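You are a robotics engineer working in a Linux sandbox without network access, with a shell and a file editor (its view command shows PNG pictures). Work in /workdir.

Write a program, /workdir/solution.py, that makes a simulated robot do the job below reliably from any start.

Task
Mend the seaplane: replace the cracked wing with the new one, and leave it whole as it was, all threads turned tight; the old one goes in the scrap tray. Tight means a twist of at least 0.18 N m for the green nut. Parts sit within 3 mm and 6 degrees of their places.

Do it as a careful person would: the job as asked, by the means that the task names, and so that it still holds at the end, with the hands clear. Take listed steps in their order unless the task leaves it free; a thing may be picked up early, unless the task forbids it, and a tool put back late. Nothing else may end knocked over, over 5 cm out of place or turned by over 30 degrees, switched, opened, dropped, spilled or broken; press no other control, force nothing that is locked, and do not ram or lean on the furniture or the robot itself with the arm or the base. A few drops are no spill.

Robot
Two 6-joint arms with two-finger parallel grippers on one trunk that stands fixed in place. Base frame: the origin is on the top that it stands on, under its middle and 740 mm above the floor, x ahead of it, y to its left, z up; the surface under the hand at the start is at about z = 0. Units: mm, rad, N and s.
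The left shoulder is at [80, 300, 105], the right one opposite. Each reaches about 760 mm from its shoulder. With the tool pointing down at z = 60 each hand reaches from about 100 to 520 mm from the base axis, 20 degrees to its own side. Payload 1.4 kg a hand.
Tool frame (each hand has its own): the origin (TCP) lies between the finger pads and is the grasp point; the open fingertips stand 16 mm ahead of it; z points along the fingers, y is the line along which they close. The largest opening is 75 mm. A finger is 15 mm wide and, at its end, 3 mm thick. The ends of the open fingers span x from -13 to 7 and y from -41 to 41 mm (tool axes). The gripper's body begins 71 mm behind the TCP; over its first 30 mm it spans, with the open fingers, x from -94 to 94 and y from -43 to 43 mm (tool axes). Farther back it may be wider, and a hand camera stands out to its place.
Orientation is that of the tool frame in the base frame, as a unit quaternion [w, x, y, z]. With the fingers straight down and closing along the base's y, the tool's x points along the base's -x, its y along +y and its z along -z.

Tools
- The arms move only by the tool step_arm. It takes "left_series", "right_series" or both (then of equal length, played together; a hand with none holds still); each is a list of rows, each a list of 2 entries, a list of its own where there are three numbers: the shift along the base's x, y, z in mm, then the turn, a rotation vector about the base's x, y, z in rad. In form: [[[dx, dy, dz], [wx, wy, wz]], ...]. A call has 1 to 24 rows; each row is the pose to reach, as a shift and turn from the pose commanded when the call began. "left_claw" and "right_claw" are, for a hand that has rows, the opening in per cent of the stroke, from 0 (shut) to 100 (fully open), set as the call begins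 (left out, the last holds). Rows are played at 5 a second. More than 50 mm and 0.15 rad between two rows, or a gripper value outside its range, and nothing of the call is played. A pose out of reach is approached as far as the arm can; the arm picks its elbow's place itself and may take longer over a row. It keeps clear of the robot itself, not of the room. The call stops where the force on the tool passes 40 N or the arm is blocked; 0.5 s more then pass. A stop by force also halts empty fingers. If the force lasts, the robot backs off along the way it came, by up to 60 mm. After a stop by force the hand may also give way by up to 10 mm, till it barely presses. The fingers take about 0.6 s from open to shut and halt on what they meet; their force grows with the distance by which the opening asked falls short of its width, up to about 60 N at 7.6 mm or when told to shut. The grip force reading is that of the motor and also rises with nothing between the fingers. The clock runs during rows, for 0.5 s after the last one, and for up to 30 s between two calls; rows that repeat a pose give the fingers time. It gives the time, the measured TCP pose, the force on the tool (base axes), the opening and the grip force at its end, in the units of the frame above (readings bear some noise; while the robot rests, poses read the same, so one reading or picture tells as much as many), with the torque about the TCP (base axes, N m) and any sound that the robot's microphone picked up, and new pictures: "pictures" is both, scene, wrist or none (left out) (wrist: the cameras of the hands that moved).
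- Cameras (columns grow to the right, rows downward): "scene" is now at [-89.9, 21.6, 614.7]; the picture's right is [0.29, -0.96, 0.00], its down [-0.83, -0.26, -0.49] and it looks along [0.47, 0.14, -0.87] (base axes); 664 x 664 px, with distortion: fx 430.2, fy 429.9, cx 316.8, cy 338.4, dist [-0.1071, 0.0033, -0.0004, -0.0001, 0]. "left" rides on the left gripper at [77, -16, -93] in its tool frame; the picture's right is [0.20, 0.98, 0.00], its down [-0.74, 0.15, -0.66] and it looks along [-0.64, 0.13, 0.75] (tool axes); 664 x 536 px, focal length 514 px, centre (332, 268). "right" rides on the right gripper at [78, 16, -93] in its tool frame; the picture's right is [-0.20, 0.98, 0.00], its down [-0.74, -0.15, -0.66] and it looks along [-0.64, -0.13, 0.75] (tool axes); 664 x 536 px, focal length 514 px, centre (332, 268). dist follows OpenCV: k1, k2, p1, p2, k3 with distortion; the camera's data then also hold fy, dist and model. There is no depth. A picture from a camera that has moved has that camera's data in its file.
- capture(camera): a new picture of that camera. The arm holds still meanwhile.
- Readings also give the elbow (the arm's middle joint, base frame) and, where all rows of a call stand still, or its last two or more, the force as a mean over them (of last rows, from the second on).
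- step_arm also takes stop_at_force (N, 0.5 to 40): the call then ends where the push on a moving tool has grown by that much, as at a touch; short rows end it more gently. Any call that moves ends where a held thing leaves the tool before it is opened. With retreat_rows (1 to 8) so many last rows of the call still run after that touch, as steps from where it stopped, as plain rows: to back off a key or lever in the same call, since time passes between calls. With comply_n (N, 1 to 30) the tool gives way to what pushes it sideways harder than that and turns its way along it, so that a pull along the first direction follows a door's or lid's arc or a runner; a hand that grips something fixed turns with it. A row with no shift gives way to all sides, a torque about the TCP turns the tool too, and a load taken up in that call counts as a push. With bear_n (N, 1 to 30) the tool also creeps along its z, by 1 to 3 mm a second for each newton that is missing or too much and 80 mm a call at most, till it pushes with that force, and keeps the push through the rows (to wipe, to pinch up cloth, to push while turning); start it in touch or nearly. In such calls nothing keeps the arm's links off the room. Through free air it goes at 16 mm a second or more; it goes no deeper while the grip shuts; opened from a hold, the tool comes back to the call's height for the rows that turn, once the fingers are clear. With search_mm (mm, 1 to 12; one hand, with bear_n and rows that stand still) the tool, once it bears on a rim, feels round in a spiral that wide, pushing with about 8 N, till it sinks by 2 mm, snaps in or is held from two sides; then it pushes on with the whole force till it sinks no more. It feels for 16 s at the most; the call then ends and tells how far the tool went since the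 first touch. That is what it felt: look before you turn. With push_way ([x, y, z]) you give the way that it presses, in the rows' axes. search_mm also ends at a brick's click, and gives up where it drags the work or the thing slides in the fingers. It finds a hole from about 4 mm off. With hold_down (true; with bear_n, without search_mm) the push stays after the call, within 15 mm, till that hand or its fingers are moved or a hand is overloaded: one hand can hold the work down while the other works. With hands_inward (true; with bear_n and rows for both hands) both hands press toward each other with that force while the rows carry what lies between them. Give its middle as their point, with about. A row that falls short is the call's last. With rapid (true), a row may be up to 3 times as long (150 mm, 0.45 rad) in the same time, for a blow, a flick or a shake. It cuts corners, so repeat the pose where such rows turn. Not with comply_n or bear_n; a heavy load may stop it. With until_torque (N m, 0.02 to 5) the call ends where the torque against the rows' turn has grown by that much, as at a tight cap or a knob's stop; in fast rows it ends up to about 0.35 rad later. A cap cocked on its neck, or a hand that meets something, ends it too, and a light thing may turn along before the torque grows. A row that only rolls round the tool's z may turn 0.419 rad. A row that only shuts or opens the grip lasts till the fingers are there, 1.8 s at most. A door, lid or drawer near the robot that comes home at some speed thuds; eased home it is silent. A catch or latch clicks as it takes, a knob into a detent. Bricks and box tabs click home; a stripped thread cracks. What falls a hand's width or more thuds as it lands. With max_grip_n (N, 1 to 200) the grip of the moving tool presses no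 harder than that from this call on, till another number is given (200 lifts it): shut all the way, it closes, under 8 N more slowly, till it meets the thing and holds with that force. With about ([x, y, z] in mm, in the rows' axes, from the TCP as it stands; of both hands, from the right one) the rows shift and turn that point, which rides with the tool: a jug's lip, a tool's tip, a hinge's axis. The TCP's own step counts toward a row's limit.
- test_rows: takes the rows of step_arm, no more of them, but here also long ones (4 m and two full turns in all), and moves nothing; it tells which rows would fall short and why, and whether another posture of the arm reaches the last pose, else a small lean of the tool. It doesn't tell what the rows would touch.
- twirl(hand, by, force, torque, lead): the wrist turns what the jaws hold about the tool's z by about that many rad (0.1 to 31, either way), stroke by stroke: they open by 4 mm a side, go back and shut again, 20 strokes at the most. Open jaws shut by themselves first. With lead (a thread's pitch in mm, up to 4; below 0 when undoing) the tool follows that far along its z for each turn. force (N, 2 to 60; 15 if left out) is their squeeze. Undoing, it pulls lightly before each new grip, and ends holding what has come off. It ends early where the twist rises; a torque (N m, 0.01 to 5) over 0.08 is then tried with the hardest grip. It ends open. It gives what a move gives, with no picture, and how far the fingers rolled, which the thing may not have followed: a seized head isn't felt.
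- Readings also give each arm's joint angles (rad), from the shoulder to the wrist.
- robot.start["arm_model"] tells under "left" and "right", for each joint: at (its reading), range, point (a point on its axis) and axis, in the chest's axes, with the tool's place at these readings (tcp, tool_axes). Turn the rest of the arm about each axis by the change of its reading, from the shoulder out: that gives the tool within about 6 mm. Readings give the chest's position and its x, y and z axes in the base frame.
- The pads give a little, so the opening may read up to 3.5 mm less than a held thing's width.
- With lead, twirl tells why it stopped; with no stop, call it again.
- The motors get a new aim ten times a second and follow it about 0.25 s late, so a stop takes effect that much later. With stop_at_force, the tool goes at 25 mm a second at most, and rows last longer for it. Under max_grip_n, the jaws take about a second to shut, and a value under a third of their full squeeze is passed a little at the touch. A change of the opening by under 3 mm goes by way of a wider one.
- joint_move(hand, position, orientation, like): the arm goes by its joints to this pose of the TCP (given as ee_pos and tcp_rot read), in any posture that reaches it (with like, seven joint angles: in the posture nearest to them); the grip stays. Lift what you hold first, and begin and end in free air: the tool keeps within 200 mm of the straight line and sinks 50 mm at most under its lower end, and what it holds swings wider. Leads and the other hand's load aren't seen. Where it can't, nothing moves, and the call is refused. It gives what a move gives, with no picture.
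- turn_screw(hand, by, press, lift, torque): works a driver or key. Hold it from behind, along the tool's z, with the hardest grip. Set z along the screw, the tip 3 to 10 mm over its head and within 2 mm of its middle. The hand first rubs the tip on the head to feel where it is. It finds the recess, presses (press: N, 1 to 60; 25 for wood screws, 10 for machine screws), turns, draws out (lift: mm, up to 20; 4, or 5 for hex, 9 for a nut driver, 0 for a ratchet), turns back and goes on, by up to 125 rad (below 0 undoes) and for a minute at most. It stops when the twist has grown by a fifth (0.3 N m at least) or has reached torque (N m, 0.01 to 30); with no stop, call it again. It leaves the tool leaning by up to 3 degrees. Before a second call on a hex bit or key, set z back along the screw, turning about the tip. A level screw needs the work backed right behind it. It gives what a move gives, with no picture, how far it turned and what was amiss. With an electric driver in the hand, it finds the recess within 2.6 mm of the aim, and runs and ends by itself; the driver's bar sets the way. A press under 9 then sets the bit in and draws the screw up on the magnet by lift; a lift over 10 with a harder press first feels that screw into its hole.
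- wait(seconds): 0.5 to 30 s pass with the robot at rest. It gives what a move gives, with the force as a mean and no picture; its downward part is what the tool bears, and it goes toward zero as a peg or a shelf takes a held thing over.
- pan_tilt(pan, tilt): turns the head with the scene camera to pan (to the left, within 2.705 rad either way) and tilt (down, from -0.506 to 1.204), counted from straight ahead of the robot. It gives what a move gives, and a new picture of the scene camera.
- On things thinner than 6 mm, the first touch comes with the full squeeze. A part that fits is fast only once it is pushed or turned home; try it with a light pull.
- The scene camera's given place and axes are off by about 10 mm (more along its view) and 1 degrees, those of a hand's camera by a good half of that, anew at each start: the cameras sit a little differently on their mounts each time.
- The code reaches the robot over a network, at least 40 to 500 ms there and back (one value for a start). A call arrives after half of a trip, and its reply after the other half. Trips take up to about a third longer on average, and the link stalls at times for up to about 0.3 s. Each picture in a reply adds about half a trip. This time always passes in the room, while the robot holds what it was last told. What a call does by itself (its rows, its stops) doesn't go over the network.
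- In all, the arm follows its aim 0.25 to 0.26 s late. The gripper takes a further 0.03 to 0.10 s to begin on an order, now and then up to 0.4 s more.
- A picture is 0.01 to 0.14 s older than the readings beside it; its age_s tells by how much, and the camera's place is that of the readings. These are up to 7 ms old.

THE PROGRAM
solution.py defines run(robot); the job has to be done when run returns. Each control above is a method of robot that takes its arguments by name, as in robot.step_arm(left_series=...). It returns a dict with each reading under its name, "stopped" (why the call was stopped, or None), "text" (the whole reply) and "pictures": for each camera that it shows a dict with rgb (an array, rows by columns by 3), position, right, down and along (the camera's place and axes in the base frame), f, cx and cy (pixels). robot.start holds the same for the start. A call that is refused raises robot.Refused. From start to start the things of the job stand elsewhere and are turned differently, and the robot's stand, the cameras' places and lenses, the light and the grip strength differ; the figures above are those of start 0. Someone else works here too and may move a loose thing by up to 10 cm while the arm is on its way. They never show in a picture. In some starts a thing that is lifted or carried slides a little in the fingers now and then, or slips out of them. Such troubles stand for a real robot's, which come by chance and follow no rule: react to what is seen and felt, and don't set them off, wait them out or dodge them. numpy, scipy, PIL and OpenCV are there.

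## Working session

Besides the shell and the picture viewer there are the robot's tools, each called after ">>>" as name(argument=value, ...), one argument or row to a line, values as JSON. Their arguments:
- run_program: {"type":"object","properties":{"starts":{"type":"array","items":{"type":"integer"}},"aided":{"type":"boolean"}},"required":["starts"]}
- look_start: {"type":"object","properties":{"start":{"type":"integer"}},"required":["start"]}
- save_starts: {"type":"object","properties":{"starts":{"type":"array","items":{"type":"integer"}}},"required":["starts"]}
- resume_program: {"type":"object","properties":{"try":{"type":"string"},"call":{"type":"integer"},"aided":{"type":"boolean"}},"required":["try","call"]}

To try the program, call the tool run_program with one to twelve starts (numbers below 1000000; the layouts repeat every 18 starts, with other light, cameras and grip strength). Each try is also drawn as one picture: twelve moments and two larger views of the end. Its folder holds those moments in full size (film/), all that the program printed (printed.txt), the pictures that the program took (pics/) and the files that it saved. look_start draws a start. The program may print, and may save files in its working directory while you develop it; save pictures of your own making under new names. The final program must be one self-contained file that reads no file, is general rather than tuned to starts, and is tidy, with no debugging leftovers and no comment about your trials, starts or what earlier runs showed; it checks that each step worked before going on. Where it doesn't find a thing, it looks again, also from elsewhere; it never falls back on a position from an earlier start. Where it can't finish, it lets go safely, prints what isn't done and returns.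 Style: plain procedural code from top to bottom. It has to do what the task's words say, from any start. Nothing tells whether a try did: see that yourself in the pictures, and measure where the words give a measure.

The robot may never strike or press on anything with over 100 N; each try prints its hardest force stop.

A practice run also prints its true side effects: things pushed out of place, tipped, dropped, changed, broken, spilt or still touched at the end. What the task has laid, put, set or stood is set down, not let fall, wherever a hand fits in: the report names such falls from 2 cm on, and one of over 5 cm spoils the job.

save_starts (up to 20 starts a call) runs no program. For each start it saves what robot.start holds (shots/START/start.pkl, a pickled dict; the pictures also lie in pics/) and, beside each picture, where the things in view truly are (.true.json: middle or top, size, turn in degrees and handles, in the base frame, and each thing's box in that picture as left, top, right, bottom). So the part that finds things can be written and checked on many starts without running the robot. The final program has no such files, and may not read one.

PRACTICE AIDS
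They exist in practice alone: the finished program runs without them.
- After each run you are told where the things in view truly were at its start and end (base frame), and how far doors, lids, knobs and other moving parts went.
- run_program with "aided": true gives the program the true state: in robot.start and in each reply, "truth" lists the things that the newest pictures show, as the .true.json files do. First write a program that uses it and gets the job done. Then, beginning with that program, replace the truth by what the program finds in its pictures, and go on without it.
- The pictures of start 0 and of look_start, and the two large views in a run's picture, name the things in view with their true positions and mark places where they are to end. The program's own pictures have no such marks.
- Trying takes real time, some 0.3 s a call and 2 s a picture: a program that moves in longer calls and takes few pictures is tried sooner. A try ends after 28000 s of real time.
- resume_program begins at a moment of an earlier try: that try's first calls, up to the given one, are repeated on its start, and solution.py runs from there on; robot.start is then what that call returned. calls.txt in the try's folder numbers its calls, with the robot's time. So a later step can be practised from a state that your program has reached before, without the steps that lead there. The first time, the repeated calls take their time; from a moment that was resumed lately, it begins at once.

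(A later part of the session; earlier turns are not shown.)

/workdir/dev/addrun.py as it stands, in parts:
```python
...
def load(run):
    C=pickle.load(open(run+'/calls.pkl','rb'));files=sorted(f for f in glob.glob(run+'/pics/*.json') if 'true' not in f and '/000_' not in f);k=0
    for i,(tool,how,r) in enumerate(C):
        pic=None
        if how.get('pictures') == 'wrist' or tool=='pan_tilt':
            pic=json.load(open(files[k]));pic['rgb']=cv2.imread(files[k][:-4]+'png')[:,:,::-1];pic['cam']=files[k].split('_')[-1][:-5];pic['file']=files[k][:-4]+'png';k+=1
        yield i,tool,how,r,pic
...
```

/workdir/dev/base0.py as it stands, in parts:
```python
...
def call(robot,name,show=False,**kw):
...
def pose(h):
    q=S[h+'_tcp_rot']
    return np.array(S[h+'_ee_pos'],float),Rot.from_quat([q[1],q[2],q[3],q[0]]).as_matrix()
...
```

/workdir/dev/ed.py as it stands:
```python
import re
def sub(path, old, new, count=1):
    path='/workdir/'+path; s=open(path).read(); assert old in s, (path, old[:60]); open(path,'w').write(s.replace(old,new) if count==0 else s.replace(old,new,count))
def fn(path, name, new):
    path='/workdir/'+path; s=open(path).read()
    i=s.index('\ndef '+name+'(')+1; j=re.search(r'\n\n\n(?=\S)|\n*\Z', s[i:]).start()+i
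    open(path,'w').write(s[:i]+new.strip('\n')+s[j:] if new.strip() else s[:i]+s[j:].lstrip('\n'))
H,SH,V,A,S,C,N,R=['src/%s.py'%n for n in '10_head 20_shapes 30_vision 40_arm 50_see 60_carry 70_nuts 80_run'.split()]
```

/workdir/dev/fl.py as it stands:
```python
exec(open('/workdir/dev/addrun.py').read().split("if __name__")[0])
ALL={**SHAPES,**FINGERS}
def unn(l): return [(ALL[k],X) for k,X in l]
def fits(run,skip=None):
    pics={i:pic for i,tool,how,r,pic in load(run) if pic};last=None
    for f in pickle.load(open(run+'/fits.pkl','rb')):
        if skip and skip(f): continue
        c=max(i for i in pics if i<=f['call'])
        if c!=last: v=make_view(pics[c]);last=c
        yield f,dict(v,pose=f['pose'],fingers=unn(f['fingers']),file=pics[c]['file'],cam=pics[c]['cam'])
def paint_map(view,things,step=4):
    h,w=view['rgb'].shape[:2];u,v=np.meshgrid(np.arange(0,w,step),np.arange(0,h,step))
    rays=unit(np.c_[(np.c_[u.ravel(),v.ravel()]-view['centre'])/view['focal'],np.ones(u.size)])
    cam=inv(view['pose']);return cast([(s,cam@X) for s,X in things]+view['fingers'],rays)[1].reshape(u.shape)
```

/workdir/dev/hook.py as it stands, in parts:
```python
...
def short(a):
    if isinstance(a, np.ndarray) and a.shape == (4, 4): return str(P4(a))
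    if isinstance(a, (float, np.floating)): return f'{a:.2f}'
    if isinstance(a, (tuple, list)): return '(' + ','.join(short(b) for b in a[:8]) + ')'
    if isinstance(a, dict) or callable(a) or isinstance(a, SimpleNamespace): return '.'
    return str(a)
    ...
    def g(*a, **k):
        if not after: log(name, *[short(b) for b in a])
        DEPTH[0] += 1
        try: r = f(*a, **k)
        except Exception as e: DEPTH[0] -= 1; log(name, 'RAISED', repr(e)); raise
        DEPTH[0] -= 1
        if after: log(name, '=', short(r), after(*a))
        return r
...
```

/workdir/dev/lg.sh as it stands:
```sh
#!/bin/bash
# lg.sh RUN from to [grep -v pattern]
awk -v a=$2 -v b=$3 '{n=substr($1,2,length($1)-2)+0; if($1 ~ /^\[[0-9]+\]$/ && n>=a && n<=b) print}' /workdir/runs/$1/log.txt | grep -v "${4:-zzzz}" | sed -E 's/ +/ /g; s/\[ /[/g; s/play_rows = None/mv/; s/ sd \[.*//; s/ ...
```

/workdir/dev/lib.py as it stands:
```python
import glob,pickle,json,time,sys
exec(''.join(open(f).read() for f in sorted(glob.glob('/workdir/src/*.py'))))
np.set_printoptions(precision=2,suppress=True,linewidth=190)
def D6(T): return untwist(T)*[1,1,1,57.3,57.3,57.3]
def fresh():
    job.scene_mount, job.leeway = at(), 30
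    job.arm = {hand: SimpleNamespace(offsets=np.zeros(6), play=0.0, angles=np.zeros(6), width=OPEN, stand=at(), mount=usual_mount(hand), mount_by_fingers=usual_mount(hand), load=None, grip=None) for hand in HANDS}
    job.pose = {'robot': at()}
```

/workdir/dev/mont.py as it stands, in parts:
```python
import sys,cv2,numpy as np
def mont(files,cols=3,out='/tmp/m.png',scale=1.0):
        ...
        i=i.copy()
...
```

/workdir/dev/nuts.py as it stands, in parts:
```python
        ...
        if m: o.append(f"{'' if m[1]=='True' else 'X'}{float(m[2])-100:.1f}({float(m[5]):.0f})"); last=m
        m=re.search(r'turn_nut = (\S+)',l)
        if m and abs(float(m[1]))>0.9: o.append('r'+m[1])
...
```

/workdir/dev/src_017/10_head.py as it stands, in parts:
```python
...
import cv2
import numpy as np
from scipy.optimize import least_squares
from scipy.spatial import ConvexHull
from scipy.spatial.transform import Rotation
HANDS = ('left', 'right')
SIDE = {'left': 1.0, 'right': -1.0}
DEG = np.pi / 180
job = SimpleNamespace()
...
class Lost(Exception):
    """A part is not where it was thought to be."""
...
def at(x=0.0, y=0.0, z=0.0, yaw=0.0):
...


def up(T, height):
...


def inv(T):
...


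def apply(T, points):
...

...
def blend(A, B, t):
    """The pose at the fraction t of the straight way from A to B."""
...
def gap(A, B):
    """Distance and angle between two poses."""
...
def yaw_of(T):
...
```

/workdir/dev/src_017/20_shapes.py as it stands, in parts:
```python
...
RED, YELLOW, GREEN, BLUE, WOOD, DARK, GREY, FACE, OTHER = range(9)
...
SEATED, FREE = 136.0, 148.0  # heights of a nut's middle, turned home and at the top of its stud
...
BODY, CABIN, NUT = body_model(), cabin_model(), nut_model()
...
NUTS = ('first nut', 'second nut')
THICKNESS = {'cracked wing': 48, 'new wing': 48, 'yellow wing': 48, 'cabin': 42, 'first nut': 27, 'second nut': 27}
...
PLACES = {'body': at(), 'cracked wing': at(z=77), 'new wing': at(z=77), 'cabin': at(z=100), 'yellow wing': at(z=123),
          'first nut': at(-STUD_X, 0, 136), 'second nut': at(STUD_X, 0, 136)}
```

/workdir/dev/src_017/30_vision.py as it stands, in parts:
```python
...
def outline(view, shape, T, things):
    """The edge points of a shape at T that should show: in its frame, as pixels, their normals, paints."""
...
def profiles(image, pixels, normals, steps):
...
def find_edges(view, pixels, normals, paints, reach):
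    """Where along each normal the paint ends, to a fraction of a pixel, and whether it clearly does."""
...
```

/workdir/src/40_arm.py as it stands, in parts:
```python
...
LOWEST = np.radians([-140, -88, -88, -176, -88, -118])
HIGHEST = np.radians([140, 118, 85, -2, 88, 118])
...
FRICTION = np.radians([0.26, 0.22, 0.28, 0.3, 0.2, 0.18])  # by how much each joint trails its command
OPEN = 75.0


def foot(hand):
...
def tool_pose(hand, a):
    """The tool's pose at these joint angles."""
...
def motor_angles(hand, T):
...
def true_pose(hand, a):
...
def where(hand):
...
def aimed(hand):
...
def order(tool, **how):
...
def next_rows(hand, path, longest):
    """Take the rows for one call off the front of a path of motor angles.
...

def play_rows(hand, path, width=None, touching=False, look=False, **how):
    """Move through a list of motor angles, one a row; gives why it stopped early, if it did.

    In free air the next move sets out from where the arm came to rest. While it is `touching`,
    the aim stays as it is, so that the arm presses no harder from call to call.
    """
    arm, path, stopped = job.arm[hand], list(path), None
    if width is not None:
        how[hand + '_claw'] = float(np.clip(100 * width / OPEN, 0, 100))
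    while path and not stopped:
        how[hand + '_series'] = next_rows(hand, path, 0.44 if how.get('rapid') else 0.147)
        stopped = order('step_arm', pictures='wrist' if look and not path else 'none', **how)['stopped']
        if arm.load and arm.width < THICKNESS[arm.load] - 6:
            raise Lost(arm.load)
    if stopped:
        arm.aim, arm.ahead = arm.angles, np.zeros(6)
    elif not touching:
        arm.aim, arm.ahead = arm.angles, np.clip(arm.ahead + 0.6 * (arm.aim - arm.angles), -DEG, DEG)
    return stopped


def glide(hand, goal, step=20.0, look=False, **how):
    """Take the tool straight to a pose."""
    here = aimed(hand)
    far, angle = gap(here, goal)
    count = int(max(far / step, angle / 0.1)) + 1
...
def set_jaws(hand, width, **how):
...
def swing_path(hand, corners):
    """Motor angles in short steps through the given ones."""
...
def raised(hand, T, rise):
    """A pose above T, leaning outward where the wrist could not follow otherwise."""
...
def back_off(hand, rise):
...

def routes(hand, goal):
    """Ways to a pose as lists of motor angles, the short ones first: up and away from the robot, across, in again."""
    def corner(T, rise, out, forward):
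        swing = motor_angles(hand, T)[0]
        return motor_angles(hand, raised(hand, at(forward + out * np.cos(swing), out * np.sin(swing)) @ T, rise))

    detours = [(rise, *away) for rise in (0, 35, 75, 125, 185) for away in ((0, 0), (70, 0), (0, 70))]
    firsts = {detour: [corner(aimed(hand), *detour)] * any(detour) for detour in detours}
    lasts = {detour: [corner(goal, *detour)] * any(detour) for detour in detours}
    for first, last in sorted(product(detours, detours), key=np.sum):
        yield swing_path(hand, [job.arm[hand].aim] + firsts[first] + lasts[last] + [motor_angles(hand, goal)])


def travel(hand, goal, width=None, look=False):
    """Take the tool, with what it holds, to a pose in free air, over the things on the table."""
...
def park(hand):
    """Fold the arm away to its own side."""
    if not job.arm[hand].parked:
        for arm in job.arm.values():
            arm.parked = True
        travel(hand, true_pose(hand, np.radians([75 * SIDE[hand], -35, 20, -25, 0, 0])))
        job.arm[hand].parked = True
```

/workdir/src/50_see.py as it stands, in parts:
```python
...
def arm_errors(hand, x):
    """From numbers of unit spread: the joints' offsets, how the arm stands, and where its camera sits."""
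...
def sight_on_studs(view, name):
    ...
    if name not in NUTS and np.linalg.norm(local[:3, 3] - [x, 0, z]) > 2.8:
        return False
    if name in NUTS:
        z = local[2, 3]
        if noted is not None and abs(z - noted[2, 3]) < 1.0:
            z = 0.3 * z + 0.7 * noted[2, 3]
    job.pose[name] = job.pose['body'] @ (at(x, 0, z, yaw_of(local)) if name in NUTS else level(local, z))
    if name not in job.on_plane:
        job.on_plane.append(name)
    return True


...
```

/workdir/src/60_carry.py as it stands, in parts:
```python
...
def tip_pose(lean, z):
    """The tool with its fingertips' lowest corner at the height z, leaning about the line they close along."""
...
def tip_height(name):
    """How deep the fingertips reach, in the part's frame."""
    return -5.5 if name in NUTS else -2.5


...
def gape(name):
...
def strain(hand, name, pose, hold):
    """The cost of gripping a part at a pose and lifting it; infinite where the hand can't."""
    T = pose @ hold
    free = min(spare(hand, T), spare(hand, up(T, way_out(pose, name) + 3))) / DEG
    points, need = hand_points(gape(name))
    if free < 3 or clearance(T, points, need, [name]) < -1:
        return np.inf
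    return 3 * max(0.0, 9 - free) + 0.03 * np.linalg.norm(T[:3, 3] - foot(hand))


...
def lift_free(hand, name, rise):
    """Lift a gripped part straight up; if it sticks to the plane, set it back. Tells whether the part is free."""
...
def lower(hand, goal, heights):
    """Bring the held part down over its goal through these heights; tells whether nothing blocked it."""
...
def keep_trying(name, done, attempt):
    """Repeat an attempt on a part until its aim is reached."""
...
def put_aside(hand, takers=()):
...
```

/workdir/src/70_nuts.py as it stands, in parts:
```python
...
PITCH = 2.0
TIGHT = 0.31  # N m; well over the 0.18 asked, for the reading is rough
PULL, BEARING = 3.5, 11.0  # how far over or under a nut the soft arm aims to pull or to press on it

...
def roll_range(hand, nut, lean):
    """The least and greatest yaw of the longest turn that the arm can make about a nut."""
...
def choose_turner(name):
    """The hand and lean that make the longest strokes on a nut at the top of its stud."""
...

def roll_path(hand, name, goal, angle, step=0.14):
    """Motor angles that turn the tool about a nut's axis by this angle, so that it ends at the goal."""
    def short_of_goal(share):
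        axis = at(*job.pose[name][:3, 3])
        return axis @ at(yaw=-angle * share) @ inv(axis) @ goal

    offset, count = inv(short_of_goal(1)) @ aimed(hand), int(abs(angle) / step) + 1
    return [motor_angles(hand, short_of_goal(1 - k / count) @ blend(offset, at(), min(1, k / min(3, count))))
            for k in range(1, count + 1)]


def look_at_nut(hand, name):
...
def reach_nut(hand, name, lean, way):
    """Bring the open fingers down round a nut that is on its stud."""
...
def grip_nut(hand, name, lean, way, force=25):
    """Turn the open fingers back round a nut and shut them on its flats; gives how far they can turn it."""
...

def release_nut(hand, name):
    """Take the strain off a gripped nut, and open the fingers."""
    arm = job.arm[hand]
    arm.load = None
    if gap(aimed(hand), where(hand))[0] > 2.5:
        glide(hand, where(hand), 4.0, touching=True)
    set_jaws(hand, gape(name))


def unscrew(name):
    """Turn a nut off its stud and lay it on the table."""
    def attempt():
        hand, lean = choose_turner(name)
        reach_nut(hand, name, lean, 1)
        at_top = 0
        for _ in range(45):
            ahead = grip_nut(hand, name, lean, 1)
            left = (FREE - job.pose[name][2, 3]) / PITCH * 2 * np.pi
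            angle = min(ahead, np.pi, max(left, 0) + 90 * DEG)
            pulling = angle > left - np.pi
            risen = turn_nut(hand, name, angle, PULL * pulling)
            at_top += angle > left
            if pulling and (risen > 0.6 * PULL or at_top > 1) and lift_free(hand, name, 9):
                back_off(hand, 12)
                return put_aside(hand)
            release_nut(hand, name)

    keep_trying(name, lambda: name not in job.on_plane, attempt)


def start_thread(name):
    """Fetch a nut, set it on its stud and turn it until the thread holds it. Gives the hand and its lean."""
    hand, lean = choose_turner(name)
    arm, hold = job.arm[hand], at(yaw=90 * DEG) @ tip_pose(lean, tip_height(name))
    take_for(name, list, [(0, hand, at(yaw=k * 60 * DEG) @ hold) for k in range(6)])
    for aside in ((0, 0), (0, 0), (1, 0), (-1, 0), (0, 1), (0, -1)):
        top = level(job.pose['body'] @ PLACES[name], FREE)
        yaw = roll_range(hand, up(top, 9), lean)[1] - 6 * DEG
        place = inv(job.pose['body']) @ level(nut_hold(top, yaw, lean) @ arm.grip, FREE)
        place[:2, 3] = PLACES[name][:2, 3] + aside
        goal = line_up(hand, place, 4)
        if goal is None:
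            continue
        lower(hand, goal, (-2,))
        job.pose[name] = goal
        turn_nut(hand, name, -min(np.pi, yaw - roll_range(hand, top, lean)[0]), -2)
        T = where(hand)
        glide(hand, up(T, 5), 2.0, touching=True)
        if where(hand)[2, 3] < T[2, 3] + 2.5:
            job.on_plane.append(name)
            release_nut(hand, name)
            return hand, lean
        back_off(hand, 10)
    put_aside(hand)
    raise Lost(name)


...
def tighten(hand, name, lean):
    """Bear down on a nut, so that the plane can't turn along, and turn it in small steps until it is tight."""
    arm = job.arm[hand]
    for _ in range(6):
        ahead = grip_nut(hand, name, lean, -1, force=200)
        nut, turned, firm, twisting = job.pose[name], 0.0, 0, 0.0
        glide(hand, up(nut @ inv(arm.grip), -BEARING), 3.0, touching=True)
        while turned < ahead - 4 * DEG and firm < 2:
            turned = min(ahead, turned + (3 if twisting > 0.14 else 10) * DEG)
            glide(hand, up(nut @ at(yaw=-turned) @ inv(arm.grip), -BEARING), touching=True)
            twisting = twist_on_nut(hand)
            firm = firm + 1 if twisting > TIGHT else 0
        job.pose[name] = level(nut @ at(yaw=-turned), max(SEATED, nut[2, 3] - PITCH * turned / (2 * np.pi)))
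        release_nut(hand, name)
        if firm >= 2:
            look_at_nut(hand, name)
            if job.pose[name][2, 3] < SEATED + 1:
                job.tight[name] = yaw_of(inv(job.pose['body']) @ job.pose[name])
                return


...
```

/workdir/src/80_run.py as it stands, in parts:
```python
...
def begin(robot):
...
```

View /tmp/m.png

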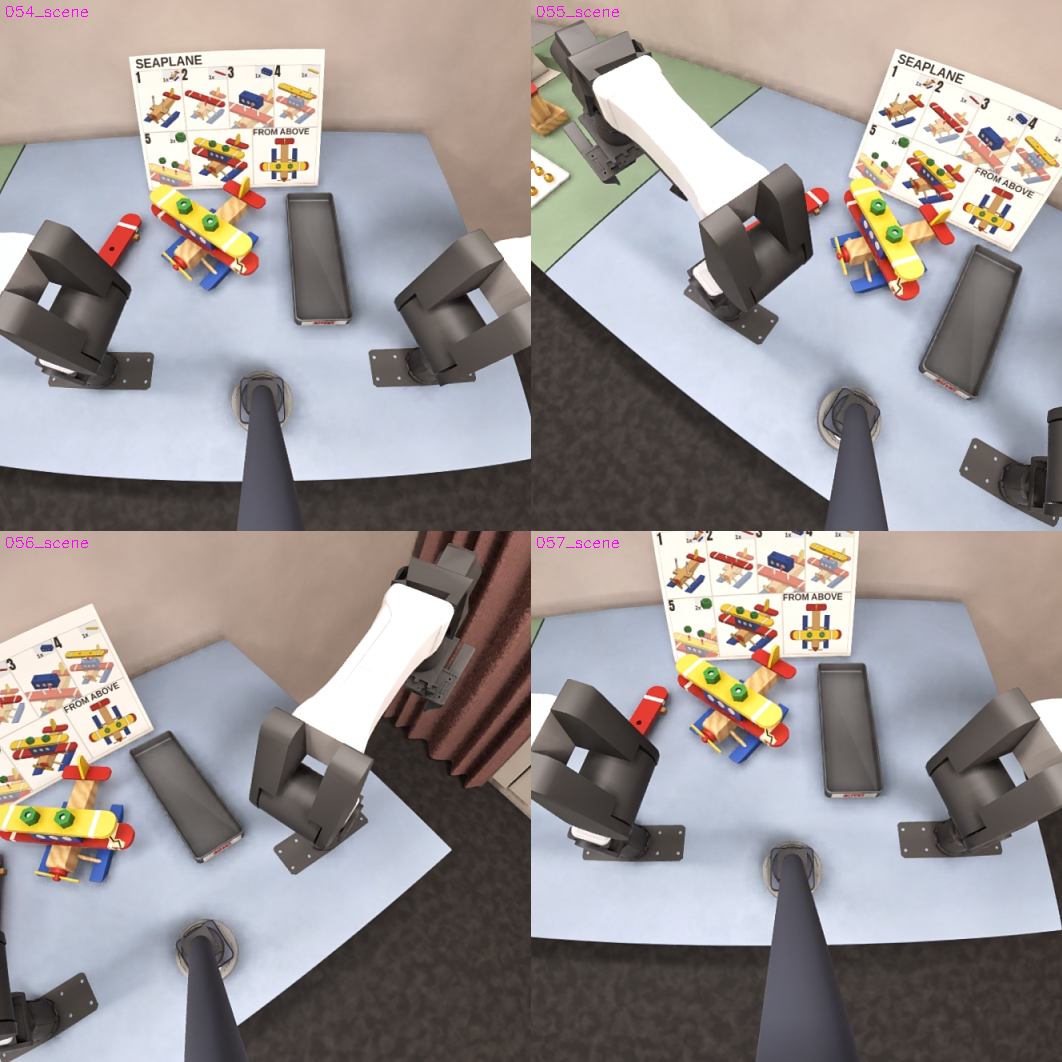

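```bash
cd /workdir && cp -r src dev/src_018 && cat > /tmp/e.py <<'E'
exec(open('/workdir/dev/ed.py').read())
sub(H,"import numpy as np\n","import numpy as np\nfrom numpy.linalg import inv\n")
fn(H,'inv','')
sub(A,"OPEN = 75.0\n","OPEN = 75.0\nPARKED = np.radians([35, -10, 10, -25, 0, 0])\n")
fn(A,'spare','''
def leeway(hand, a):
    """How far these angles stay from the joints' stops, a stretched elbow and the other arm's place (rad)."""
    return min((a - LOWEST).min(), (HIGHEST - a).min(), a[2] + 60 * DEG, SIDE[hand] * a[0] + 88 * DEG)


def spare(hand, T):
    return leeway(hand, motor_angles(hand, T))
''')
fn(A,'play_rows','''
def play_rows(hand, path, width=None, touching=False, look=False, **how):
    """Move through a list of motor angles, one a row; tells whether it stopped or fell short.

    In free air the next move sets out from where the arm came to rest. While it is `touching`,
    the aim stays as it is, so that the arm presses no harder from call to call.
    """
    arm, path, stopped, slipped = job.arm[hand], list(path), False, False
    if width is not None:
        how[hand + '_claw'] = float(np.clip(100 * width / OPEN, 0, 100))
    while path and not stopped and not slipped:
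        how[hand + '_series'] = next_rows(hand, path, 0.44 if how.get('rapid') else 0.147)
        reply = order('step_arm', pictures='wrist' if look and not path else 'none', **how)
        far, angle = gap(where(hand), aimed(hand))
        stopped = bool(reply['stopped']) or far > 30 or angle > 20 * DEG
        slipped = arm.load and arm.width < THICKNESS[arm.load] - 6
    if stopped:
        arm.aim, arm.ahead = arm.angles, np.zeros(6)
    elif not touching:
        behind = np.clip(arm.aim - arm.angles, -0.3 * DEG, 0.3 * DEG)
        arm.aim, arm.ahead = arm.angles, np.clip(arm.ahead + 0.6 * behind, -DEG, DEG)
    if slipped:
        raise Lost(arm.load)
    return stopped
''')
fn(A,'routes','''
def routes(hand, goal):
    """Ways to a pose as lists of motor angles, the short ones first: up and away from the robot, across, in again."""
    def corners(T):
        swing, found = motor_angles(hand, T)[0], [(0, [])]
        for rise, (out, forward) in product((0, 35, 75, 125, 185), ((0, 0), (70, 0), (0, 70))):
            a = motor_angles(hand, raised(hand, at(forward + out * np.cos(swing), out * np.sin(swing)) @ T, rise))
            if rise + out + forward and leeway(hand, a) > -2 * DEG:
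                found.append((rise + out + forward, [a]))
        return found

    for (_, first), (_, last) in sorted(product(corners(aimed(hand)), corners(goal)), key=lambda w: w[0][0] + w[1][0]):
        yield swing_path(hand, [job.arm[hand].aim] + first + last + [motor_angles(hand, goal)])
''')
sub(A,"travel(hand, true_pose(hand, np.radians([75 * SIDE[hand], -35, 20, -25, 0, 0])))","travel(hand, true_pose(hand, PARKED * [SIDE[hand], 1, 1, 1, 1, 1]))")
sub(C,"return -5.5 if name in NUTS else -2.5","return -4.5 if name in NUTS else -2.5")
sub(C,"""    return 3 * max(0.0, 9 - free) + 0.03 * np.linalg.norm(T[:3, 3] - foot(hand))""",
"""    inward = -SIDE[hand] * motor_angles(hand, T)[0] / DEG
    return 3 * max(0.0, 9 - free) + 0.5 * max(0.0, inward - 60) + 0.03 * np.linalg.norm(T[:3, 3] - foot(hand))""")
fn(N,'roll_path','''
def roll_path(hand, name, goal, angle, step=0.14):
    """Motor angles that turn the tool about a nut's axis by this angle, so that it ends at the goal."""
    def turned(T, by):
        axis = at(*apply(T @ inv(goal), job.pose[name][:3, 3]))
        return axis @ at(yaw=by) @ inv(axis) @ T

    start, unturned = aimed(hand), turned(goal, -angle)
    return [motor_angles(hand, turned(blend(start, unturned, share), angle * share))
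            for share in np.linspace(0, 1, int(abs(angle) / step) + 2)[1:]]
''')
fn(N,'turn_nut','''
def turn_nut(hand, name, angle, press=0.0):
    """Turn the gripped nut along its thread, and meanwhile draw the plane back toward where it stood."""
    nut = job.pose[name]
    homeward = (job.home @ PLACES[name])[:2, 3] - nut[:2, 3]
    homeward *= min(1.0, 4.0 / max(np.linalg.norm(homeward), 0.1)) * abs(angle) / np.pi * (not press)
    z = np.clip(nut[2, 3] + PITCH * angle / (2 * np.pi), SEATED, FREE)
    job.pose[name] = at(*(nut[:2, 3] + homeward), z, yaw_of(nut) + angle)
    T = up(job.pose[name] @ inv(job.arm[hand].grip), -press)
    play_rows(hand, roll_path(hand, name, T, angle), touching=True)
''')
fn(N,'release_nut','''
def release_nut(hand, name, strained=False):
    """Open the fingers, after easing off if the arm was pressing or pulling."""
    job.arm[hand].load = None
    if strained:
        glide(hand, where(hand), 4.0, touching=True)
    set_jaws(hand, gape(name))
''')
fn(N,'unscrew','''
def unscrew(name):
    """Turn a nut off its stud and lay it on the table."""
    def attempt():
        hand, lean = choose_turner(name)
        reach_nut(hand, name, lean, 1)
        for _ in range(45):
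            ahead = grip_nut(hand, name, lean, 1)
            left = (FREE - job.pose[name][2, 3]) / PITCH * 2 * np.pi
            turn_nut(hand, name, min(ahead, np.pi, max(left, 0) + 120 * DEG))
            if job.pose[name][2, 3] > FREE - 1.1 and lift_free(hand, name, 9):
                back_off(hand, 12)
                return put_aside(hand)
            release_nut(hand, name)

    keep_trying(name, lambda: name not in job.on_plane, attempt)
''')
sub(N,"PULL, BEARING = 3.5, 11.0  # how far over or under a nut the soft arm aims to pull or to press on it","BEARING = 11.0  # how far under a nut the soft arm aims in order to bear down on it")
sub(N,"""        lower(hand, goal, (-2,))
        job.pose[name] = goal
        turn_nut(hand, name, -min(np.pi, yaw - roll_range(hand, top, lean)[0]), -2)""","""        lower(hand, goal, (-3,))
        job.pose[name] = goal
        turn_nut(hand, name, -min(np.pi, yaw - roll_range(hand, top, lean)[0]), press=3)""")
sub(N,"""            job.on_plane.append(name)
            release_nut(hand, name)""","""            job.on_plane.append(name)
            release_nut(hand, name, strained=True)""")
sub(N,"""max(SEATED, nut[2, 3] - PITCH * turned / (2 * np.pi)))
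        release_nut(hand, name)""","""max(SEATED, nut[2, 3] - PITCH * turned / (2 * np.pi)))
        release_nut(hand, name, strained=True)""")
E
python3 /tmp/e.py && python3 dev/t18.py && python3 - <<'E'
exec(open('/workdir/dev/lib.py').read())
print(tool_pose('left',PARKED))
E
```

```text
0 ('l', 4, [240, 200, 160]) ('l', 4, [236, 184, 104]) ('l', 12, 0) ('l', 12, 0) ('r', 18, 0) ('l', 12, 0) 0.6
1 ('l', 4, [236, 200, 144]) ('r', 4, [236, 204, 152]) ('r', 12, 0) ('r', 12, 0) ('r', 12, 0) ('l', 12, 0) 0.6
2 ('l', 8, [180, 132, 96]) ('r', 4, [236, 192, 128]) ('r', 12, 0) ('r', 12, 0) ('r', 12, 0) ('l', 18, 0) 0.6
3 ('l', 8, [212, 168, 140]) ('r', 12, [156, 124, 108]) ('l', 12, 0) ('l', 18, 0) ('r', 18, 0) ('l', 12, 0) 0.5
4 ('r', 8, [212, 164, 140]) ('r', 4, [240, 204, 160]) ('r', 12, 0) ('r', 12, 0) ('r', 12, 0) ('l', 12, 0) 0.5
5 ('l', 12, [164, 136, 116]) ('r', 8, [188, 136, 104]) ('r', 12, 0) ('r', 18, 0) ('r', 12, 0) ('l', 18, 0) 0.6
6 ('l', 4, [236, 204, 152]) ('r', 8, [208, 164, 136]) ('l', 12, 0) ('l', 12, 0) ('r', 12, 0) ('l', 12, 0) 0.8
7 ('l', 8, [188, 140, 108]) ('r', 16, [148, 128, 116]) ('l', 12, 0) ('l', 18, 0) ('r', 30, 0) ('l', 12, 0) 0.9
8 ('r', 8, [192, 144, 112]) ('r', 4, [236, 208, 156]) ('r', 12, 0) ('r', 12, 0) ('r', 12, 0) ('l', 24, 0) 0.9
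9 ('l', 8, [208, 160, 132]) ('r', 8, [212, 164, 136]) ('l', 12, 0) ('l', 18, 0) ('r', 18, 0) ('l', 12, 0) 0.7
10 ('l', 4, [240, 204, 160]) ('r', 8, [216, 168, 144]) ('l', 12, 0) ('l', 12, 0) ('r', 12, 0) ('l', 12, 0) 0.5
11 ('l', 4, [240, 184, 144]) ('l', 4, [236, 204, 152]) ('l', 12, 0) ('l', 12, 0) ('r', 12, 0) ('l', 12, 0) 0.6
12 ('l', 4, [240, 204, 160]) ('r', 4, [236, 184, 112]) ('l', 12, 0) ('l', 12, 0) ('r', 12, 0) ('l', 12, 0) 0.5
13 ('l', 4, [236, 196, 136]) ('l', 8, [196, 148, 116]) ('l', 12, 0) ('l', 18, 0) ('r', 24, 0) ('l', 12, 0) 0.6
14 ('l', 4, [236, 208, 160]) ('l', 8, [196, 152, 124]) ('l', 12, 0) ('l', 12, 0) ('r', 30, 0) ('l', 12, 0) 0.5
15 ('r', 12, [156, 132, 112]) ('r', 8, [212, 164, 136]) ('r', 12, 0) ('r', 18, 0) ('r', 12, 0) ('r', 24, 0) 0.8
16 ('l', 4, [236, 184, 108]) ('l', 4, [236, 188, 116]) ('r', 24, 0) ('r', 30, 0) ('r', 24, 0) None 0.6
17 ('l', 4, [236, 204, 152]) ('l', 4, [236, 176, 88]) ('r', 12, 0) ('r', 18, 0) ('r', 12, 0) ('l', 12, 0) 0.6
[[ -0.74  -0.57   0.35 290.04]
 [ -0.52   0.82   0.24 461.08]
 [ -0.42   0.    -0.91 188.64]
 [  0.     0.     0.     1.  ]]
```

```bash
cd /workdir && grep -n -i "catch\|caught" dev/*.py | head; ls dev; ls runs | head -40; W=200 dev/lg.sh 018_start0 105 108 | head -30
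```

```text
addrun.py
ba.py
base0.py
bench.py
cal.pkl
calls.py
data.py
e0.py
e1.py
ed.py
fl.py
hook.py
kin.py
kin0.py
kin1.py
kin2.py
lg.sh
lib.py
map.py
mont.py
mounts.pkl
nuts.py
par.json
replay.py
shapes.py
sight.pkl
src_017
src_018
t1.py
t10.py
t11.py
t12.py
t13.py
t14.py
t15.py
t16.py
t17.py
t18.py
t2.py
t20.py
t21.py
t22.py
t23.py
t24.py
t3.py
t4.py
t5.py
t6.py
t7.py
t7lib.py
t8.py
t9.py
vis.py
002_start0
003_start1
004_start0
004_start1
004_start17
004_start8
007_start0
007_start15
008_start0
008_start15
009_start0
010_start0
011_start0
012_start0
013_start0
014_start0
015_start0
015_start1
015_start15
015_start7
016_start0
016_start15
017_start0
017_start1
017_start15
017_start16
017_start3
017_start7
018_start0
018_start1
018_start12
018_start15
018_start16
018_start7
[105] mv n3 l [204.9 107.2 155.6 -163.2 0.2] F[1.4 -0.1 0.1] Mz -0.02 w52.3 err[-0.9 0.5 0. 0.7] spare 8
[107] TRUTH {'green nut': [(215, 103, 145, 105, 0), (239, 41, 136, -69, 0)]}
[107] mv n15 l [208.3 106.1 155.3 17.2 0.4] F[0.7 -1.1 0.5] Mz -0.01 w52.3 err[1.9 -0.7 0. 0.4] spare 7
[107] fit#79 n5 r33 255/315=0.81 d [-0.5 -0.2 -0.3 0.1 0.1 -0.1]
[107] fit#80 n1 r10 19/45=0.42 d [0. 0. -0.2 0. 0. -0.1]
[107] fit#81 n1 r10 18/45=0.40 d [0. 0. -0.2 0. -0. 19.5]
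[107] fit#82 n1 r10 19/45=0.42 d [-0. 0. -0.2 0. 0. -19.8]
[107] fit#83 n1 r10 5/48=0.10 d [0. 0. -0. -0. 0. -2.5]
[107] fit#84 n1 r10 3/48=0.06 d [0. 0. 0.2 0. 0. 12.2]
[107] fit#85 n1 r10 4/48=0.08 d [0. -0. 0.8 -0. 0. 10.9]
[107] fit#86 n1 r10 20/45=0.44 d [0. -0. 2.4 0. 0. -5.2]
[107] fit#87 n1 r10 19/45=0.42 d [0. -0. 2.4 0. 0. 14.5]
[107] fit#88 n1 r10 6/48=0.12 d [-0. -0. 0.3 -0. 0. 12.5]
[107] fit#89 n1 r10 19/45=0.42 d [-0. 0. -2.3 0. 0. -4.9]
[107] fit#90 n1 r10 19/45=0.42 d [-0. 0. -2.2 0. -0. 14.6]
[107] fit#91 n1 r10 4/48=0.08 d [-0. 0. -0.3 -0. -0. 2.3]
[107] sight_on_studs = False AT [-32.1 0.4 144.8 -5. 0. ] z 144.80 drift [-2.3 -0.3 0. 1.1 0. ]
[107] recover first nut
[108] mv n3 l [208.3 106.1 155.3 17.2 0.4] F[0.1 -0.8 0.1] Mz -0.03 w52.3 err[0. 0. 0. 0.] spare 7
```

```bash
cd /workdir && cat > /tmp/c.py <<'E'
exec(open('/workdir/dev/lib.py').read())
st=pickle.load(open(f'/workdir/shots/16/start.pkl','rb'));begin(SimpleNamespace(start=st))
for h in HANDS: job.arm[h].stand=arm_errors(h,np.zeros(14))[1]
P=at(305,114,0,-129*DEG)
for z in (77,123,145,151,157):
  for x in (0,-18,18,-55,55):
    print(z,x,[round(max(spare('left',P@at(z=z)@at(x,0,0,yaw)@tip_pose(l*DEG,-2.5)) for yaw in (0,np.pi))/DEG,1) for l in range(-30,31,10)])
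E
python3 /tmp/c.py | sed 's/np.float64//g'; python3 dev/mont.py 3 0.66 runs/018_start0/f080.jpg runs/018_start0/f079.jpg runs/018_start0/f228.jpg  runs/018_start0/f246.jpg runs/018_start0/f349.jpg runs/018_start0/f348.jpg
```

```text
77 0 [(16.3), (18.5), (19.6), (19.8), (19.3), (17.9), (15.2)]
77 -18 [(18.4), (19.8), (20.3), (19.8), (19.9), (19.2), (17.2)]
77 18 [(15.6), (18.0), (19.4), (19.8), (19.1), (17.4), (14.4)]
77 -55 [(22.5), (22.6), (21.7), (19.8), (20.9), (21.7), (21.4)]
77 55 [(19.8), (20.8), (20.8), (19.9), (20.2), (20.0), (18.6)]
123 0 [(6.3), (8.3), (9.3), (9.4), (8.9), (7.5), (4.9)]
123 -18 [(8.3), (9.6), (10.0), (9.4), (9.5), (8.8), (6.9)]
123 18 [(5.6), (7.8), (9.0), (9.4), (8.7), (7.0), (4.0)]
123 -55 [(12.4), (12.4), (11.4), (9.4), (10.4), (11.3), (11.0)]
123 55 [(9.6), (10.5), (10.4), (9.5), (9.8), (9.5), (8.1)]
145 0 [(1.5), (3.3), (4.2), (4.3), (3.8), (2.4), (-0.2)]
145 -18 [(3.4), (4.6), (5.0), (4.4), (4.4), (3.7), (1.8)]
145 18 [(0.6), (2.7), (4.0), (4.3), (3.6), (1.8), (-1.1)]
145 -55 [(7.5), (7.4), (6.3), (4.4), (5.3), (6.2), (6.0)]
145 55 [(4.7), (5.5), (5.4), (4.4), (4.6), (4.4), (3.0)]
151 0 [(0.1), (1.9), (2.8), (2.9), (2.4), (1.0), (-1.6)]
151 -18 [(2.1), (3.3), (3.6), (3.0), (3.0), (2.3), (0.4)]
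151 18 [(-0.7), (1.4), (2.6), (2.9), (2.1), (0.4), (-2.6)]
151 -55 [(6.2), (6.0), (4.9), (2.9), (3.9), (4.8), (4.6)]
151 55 [(3.3), (4.1), (4.0), (3.0), (3.2), (3.0), (1.6)]
157 0 [(-1.3), (0.5), (1.4), (1.5), (1.0), (-0.4), (-3.0)]
157 -18 [(0.7), (1.9), (2.2), (1.5), (1.5), (0.9), (-1.0)]
157 18 [(-2.1), (-0.0), (1.2), (1.5), (0.7), (-1.0), (-4.0)]
157 -55 [(4.8), (4.6), (3.5), (1.5), (2.5), (3.3), (3.2)]
157 55 [(1.9), (2.7), (2.6), (1.6), (1.8), (1.6), (0.2)]
```

View /tmp/m.png

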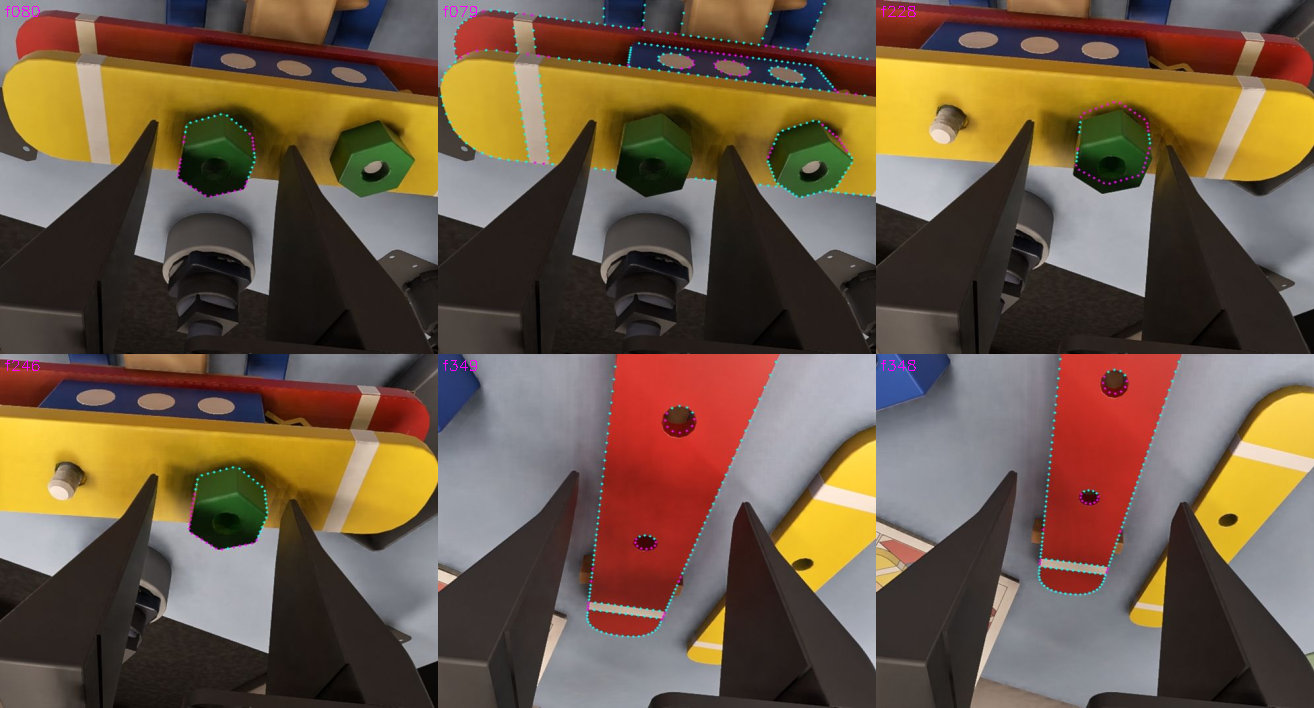

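```bash
cd /workdir && cat > /tmp/c.py <<'E'
exec(open('/workdir/dev/fl.py').read())
for f,view in fits('/workdir/runs/018_start0',lambda f:f['n'] not in (80,246)):
    cam=inv(view['pose']);T=cam@f['result']
    things=[(NUT,T)]+[(s,cam@X) for s,X in unn(f['others'])]+view['fingers']
    _,px,n,p=outline(view,NUT,T,things);q,ok=find_edges(view,px,n,p,3)
    pr=profiles(view['rgb'],px,n,np.array([[-5,-3,3,5.]]))*255;g=profiles(view['paint'][GREEN],px,n,np.array([[-5,-3,3,5.]]))
    for i in range(0,len(px),3): print(px[i].round(),ok[i],pr[i].astype(int).tolist(),g[i])
E
python3 /tmp/c.py; cat dev/bench.py
```

```text
[382. 209.] False [[41, 50, 8], [40, 48, 7], [52, 41, 5], [54, 41, 3]] [1. 1. 0. 0.]
[384. 226.] False [[42, 54, 11], [43, 51, 10], [60, 46, 7], [59, 44, 6]] [1. 1. 0. 0.]
[371. 282.] False [[12, 20, 7], [11, 18, 6], [150, 151, 155], [152, 153, 157]] [0.15 0.05 0.   0.  ]
[379. 261.] True [[24, 52, 18], [25, 51, 19], [114, 85, 39], [115, 86, 39]] [1. 1. 0. 0.]
[364. 287.] False [[12, 21, 6], [13, 22, 8], [147, 149, 155], [145, 148, 152]] [0.2  0.27 0.   0.  ]
[337. 293.] False [[10, 21, 5], [10, 21, 6], [121, 123, 127], [118, 121, 125]] [0.22 0.22 0.   0.  ]
[378. 202.] False [[42, 52, 8], [41, 50, 8], [40, 34, 3], [37, 31, 2]] [1. 1. 0. 0.]
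[358. 186.] True [[43, 56, 11], [44, 56, 11], [27, 24, 3], [27, 23, 1]] [1.   1.   0.05 0.07]
[282. 192.] True [[43, 58, 15], [44, 56, 13], [61, 45, 3], [63, 46, 0]] [1. 1. 0. 0.]
[278. 215.] True [[44, 61, 20], [44, 58, 17], [63, 44, 3], [68, 48, 2]] [1. 1. 0. 0.]
[306. 180.] True [[49, 64, 17], [50, 64, 17], [42, 31, 2], [49, 37, 1]] [1. 1. 0. 0.]
[334. 173.] True [[47, 65, 19], [49, 66, 20], [50, 38, 4], [59, 44, 6]] [1. 1. 0. 0.]
[289. 282.] False [[11, 21, 6], [12, 22, 6], [127, 127, 131], [125, 125, 129]] [0.23 0.24 0.   0.  ]
[310. 296.] False [[11, 20, 7], [12, 20, 7], [104, 105, 111], [99, 101, 106]] [0.14 0.14 0.   0.  ]
[271. 253.] False [[7, 16, 4], [6, 14, 3], [136, 103, 34], [142, 106, 32]] [0. 0. 0. 0.]
[401. 207.] True [[46, 60, 12], [46, 59, 12], [94, 65, 16], [98, 68, 14]] [1. 1. 0. 0.]
[403. 226.] True [[50, 63, 16], [51, 64, 17], [127, 90, 31], [131, 93, 32]] [1. 1. 0. 0.]
[388. 282.] False [[12, 24, 6], [12, 23, 8], [167, 167, 176], [167, 168, 175]] [0.4  0.29 0.   0.  ]
[397. 262.] True [[24, 59, 19], [25, 56, 18], [180, 163, 144], [176, 169, 165]] [1. 1. 0. 0.]
[381. 287.] False [[11, 23, 7], [15, 24, 10], [171, 175, 181], [172, 175, 181]] [0.31 0.33 0.   0.  ]
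[354. 292.] False [[14, 27, 8], [12, 25, 10], [174, 176, 182], [172, 175, 180]] [0.51 0.41 0.   0.  ]
[397. 201.] True [[45, 59, 12], [44, 58, 12], [72, 48, 5], [70, 46, 5]] [1. 1. 0. 0.]
[376. 184.] True [[50, 65, 15], [48, 63, 13], [52, 37, 4], [55, 38, 1]] [1. 1. 0. 0.]
[299. 190.] True [[46, 67, 19], [48, 68, 18], [49, 40, 5], [48, 38, 2]] [1. 1. 0. 0.]
[294. 212.] True [[53, 75, 23], [76, 78, 15], [58, 45, 5], [63, 48, 8]] [1. 1. 0. 0.]
[305. 183.] True [[49, 70, 19], [49, 70, 19], [74, 58, 9], [78, 61, 10]] [1. 1. 0. 0.]
[333. 176.] True [[53, 75, 22], [52, 73, 20], [49, 38, 4], [59, 45, 3]] [1. 1. 0. 0.]
[290. 272.] False [[10, 21, 5], [10, 18, 6], [169, 168, 174], [169, 169, 175]] [0.18 0.11 0.   0.  ]
[313. 285.] False [[14, 24, 7], [16, 25, 9], [171, 171, 178], [171, 172, 178]] [0.41 0.42 0.   0.  ]
[286. 264.] False [[11, 20, 5], [11, 21, 5], [173, 173, 179], [171, 172, 179]] [0.17 0.19 0.   0.  ]
[289. 245.] False [[9, 20, 3], [24, 24, 0], [159, 128, 67], [163, 133, 69]] [0.16 0.21 0.   0.  ]
exec(open('/workdir/dev/fl.py').read())
def draw_fit(view, group, pose, others=()):
    im = (view['rgb'][:, :, ::-1] * 255).astype(np.uint8).copy(); cam = inv(view['pose'])
    things = [(s, cam @ pose @ X) for s, X in group] + [(s, cam @ X) for s, X in others] + view['fingers']
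    for s, X in group:
        _, px, n, paints = outline(view, s, cam @ pose @ X, things)
        if len(px):
            q, ok = find_edges(view, px, n, paints, 3); ok &= np.abs(((q - px) * n).sum(1)) < 1.3
            for u, g in zip(px, ok): cv2.circle(im, tuple((u * 16).astype(int)), 20, (255, 255, 0) if g else (255, 0, 255), -1, cv2.LINE_AA, 4)
    return im
if __name__=='__main__':
  R={};os.makedirs('/tmp/b',exist_ok=True);os.system('rm /tmp/b/*')
  for run in sys.argv[1:]:
    seen=set()
    for f,v in fits(run,lambda f:f['share']<0.3):
        key=(v['file'],f['group'][0][0])
        if key in seen: continue
        seen.add(key)
        g=fit(v,unn(f['group']),f['guess'],f['spread'],unn(f['others']),f['reach'])
        R.setdefault((f['group'][0][0],len(f['group'])),[]).append((g.share,f['share'],gap(g.pose,f['result'])[0],run[5:],f['n']))
        if g.share<0.66: cv2.imwrite(f"/tmp/b/{g.share:.2f}_{run[5:]}_{f['n']}.jpg",draw_fit(v,unn(f['group']),g.pose,unn(f['others'])))
  for k,l in R.items():
    a=np.array([x[:3] for x in l]);print(k,len(l),'new',np.percentile(a[:,0],[0,10,50]),'old',np.percentile(a[:,1],[0,10,50]),'moved',np.percentile(a[:,2],[50,90,100]))
```

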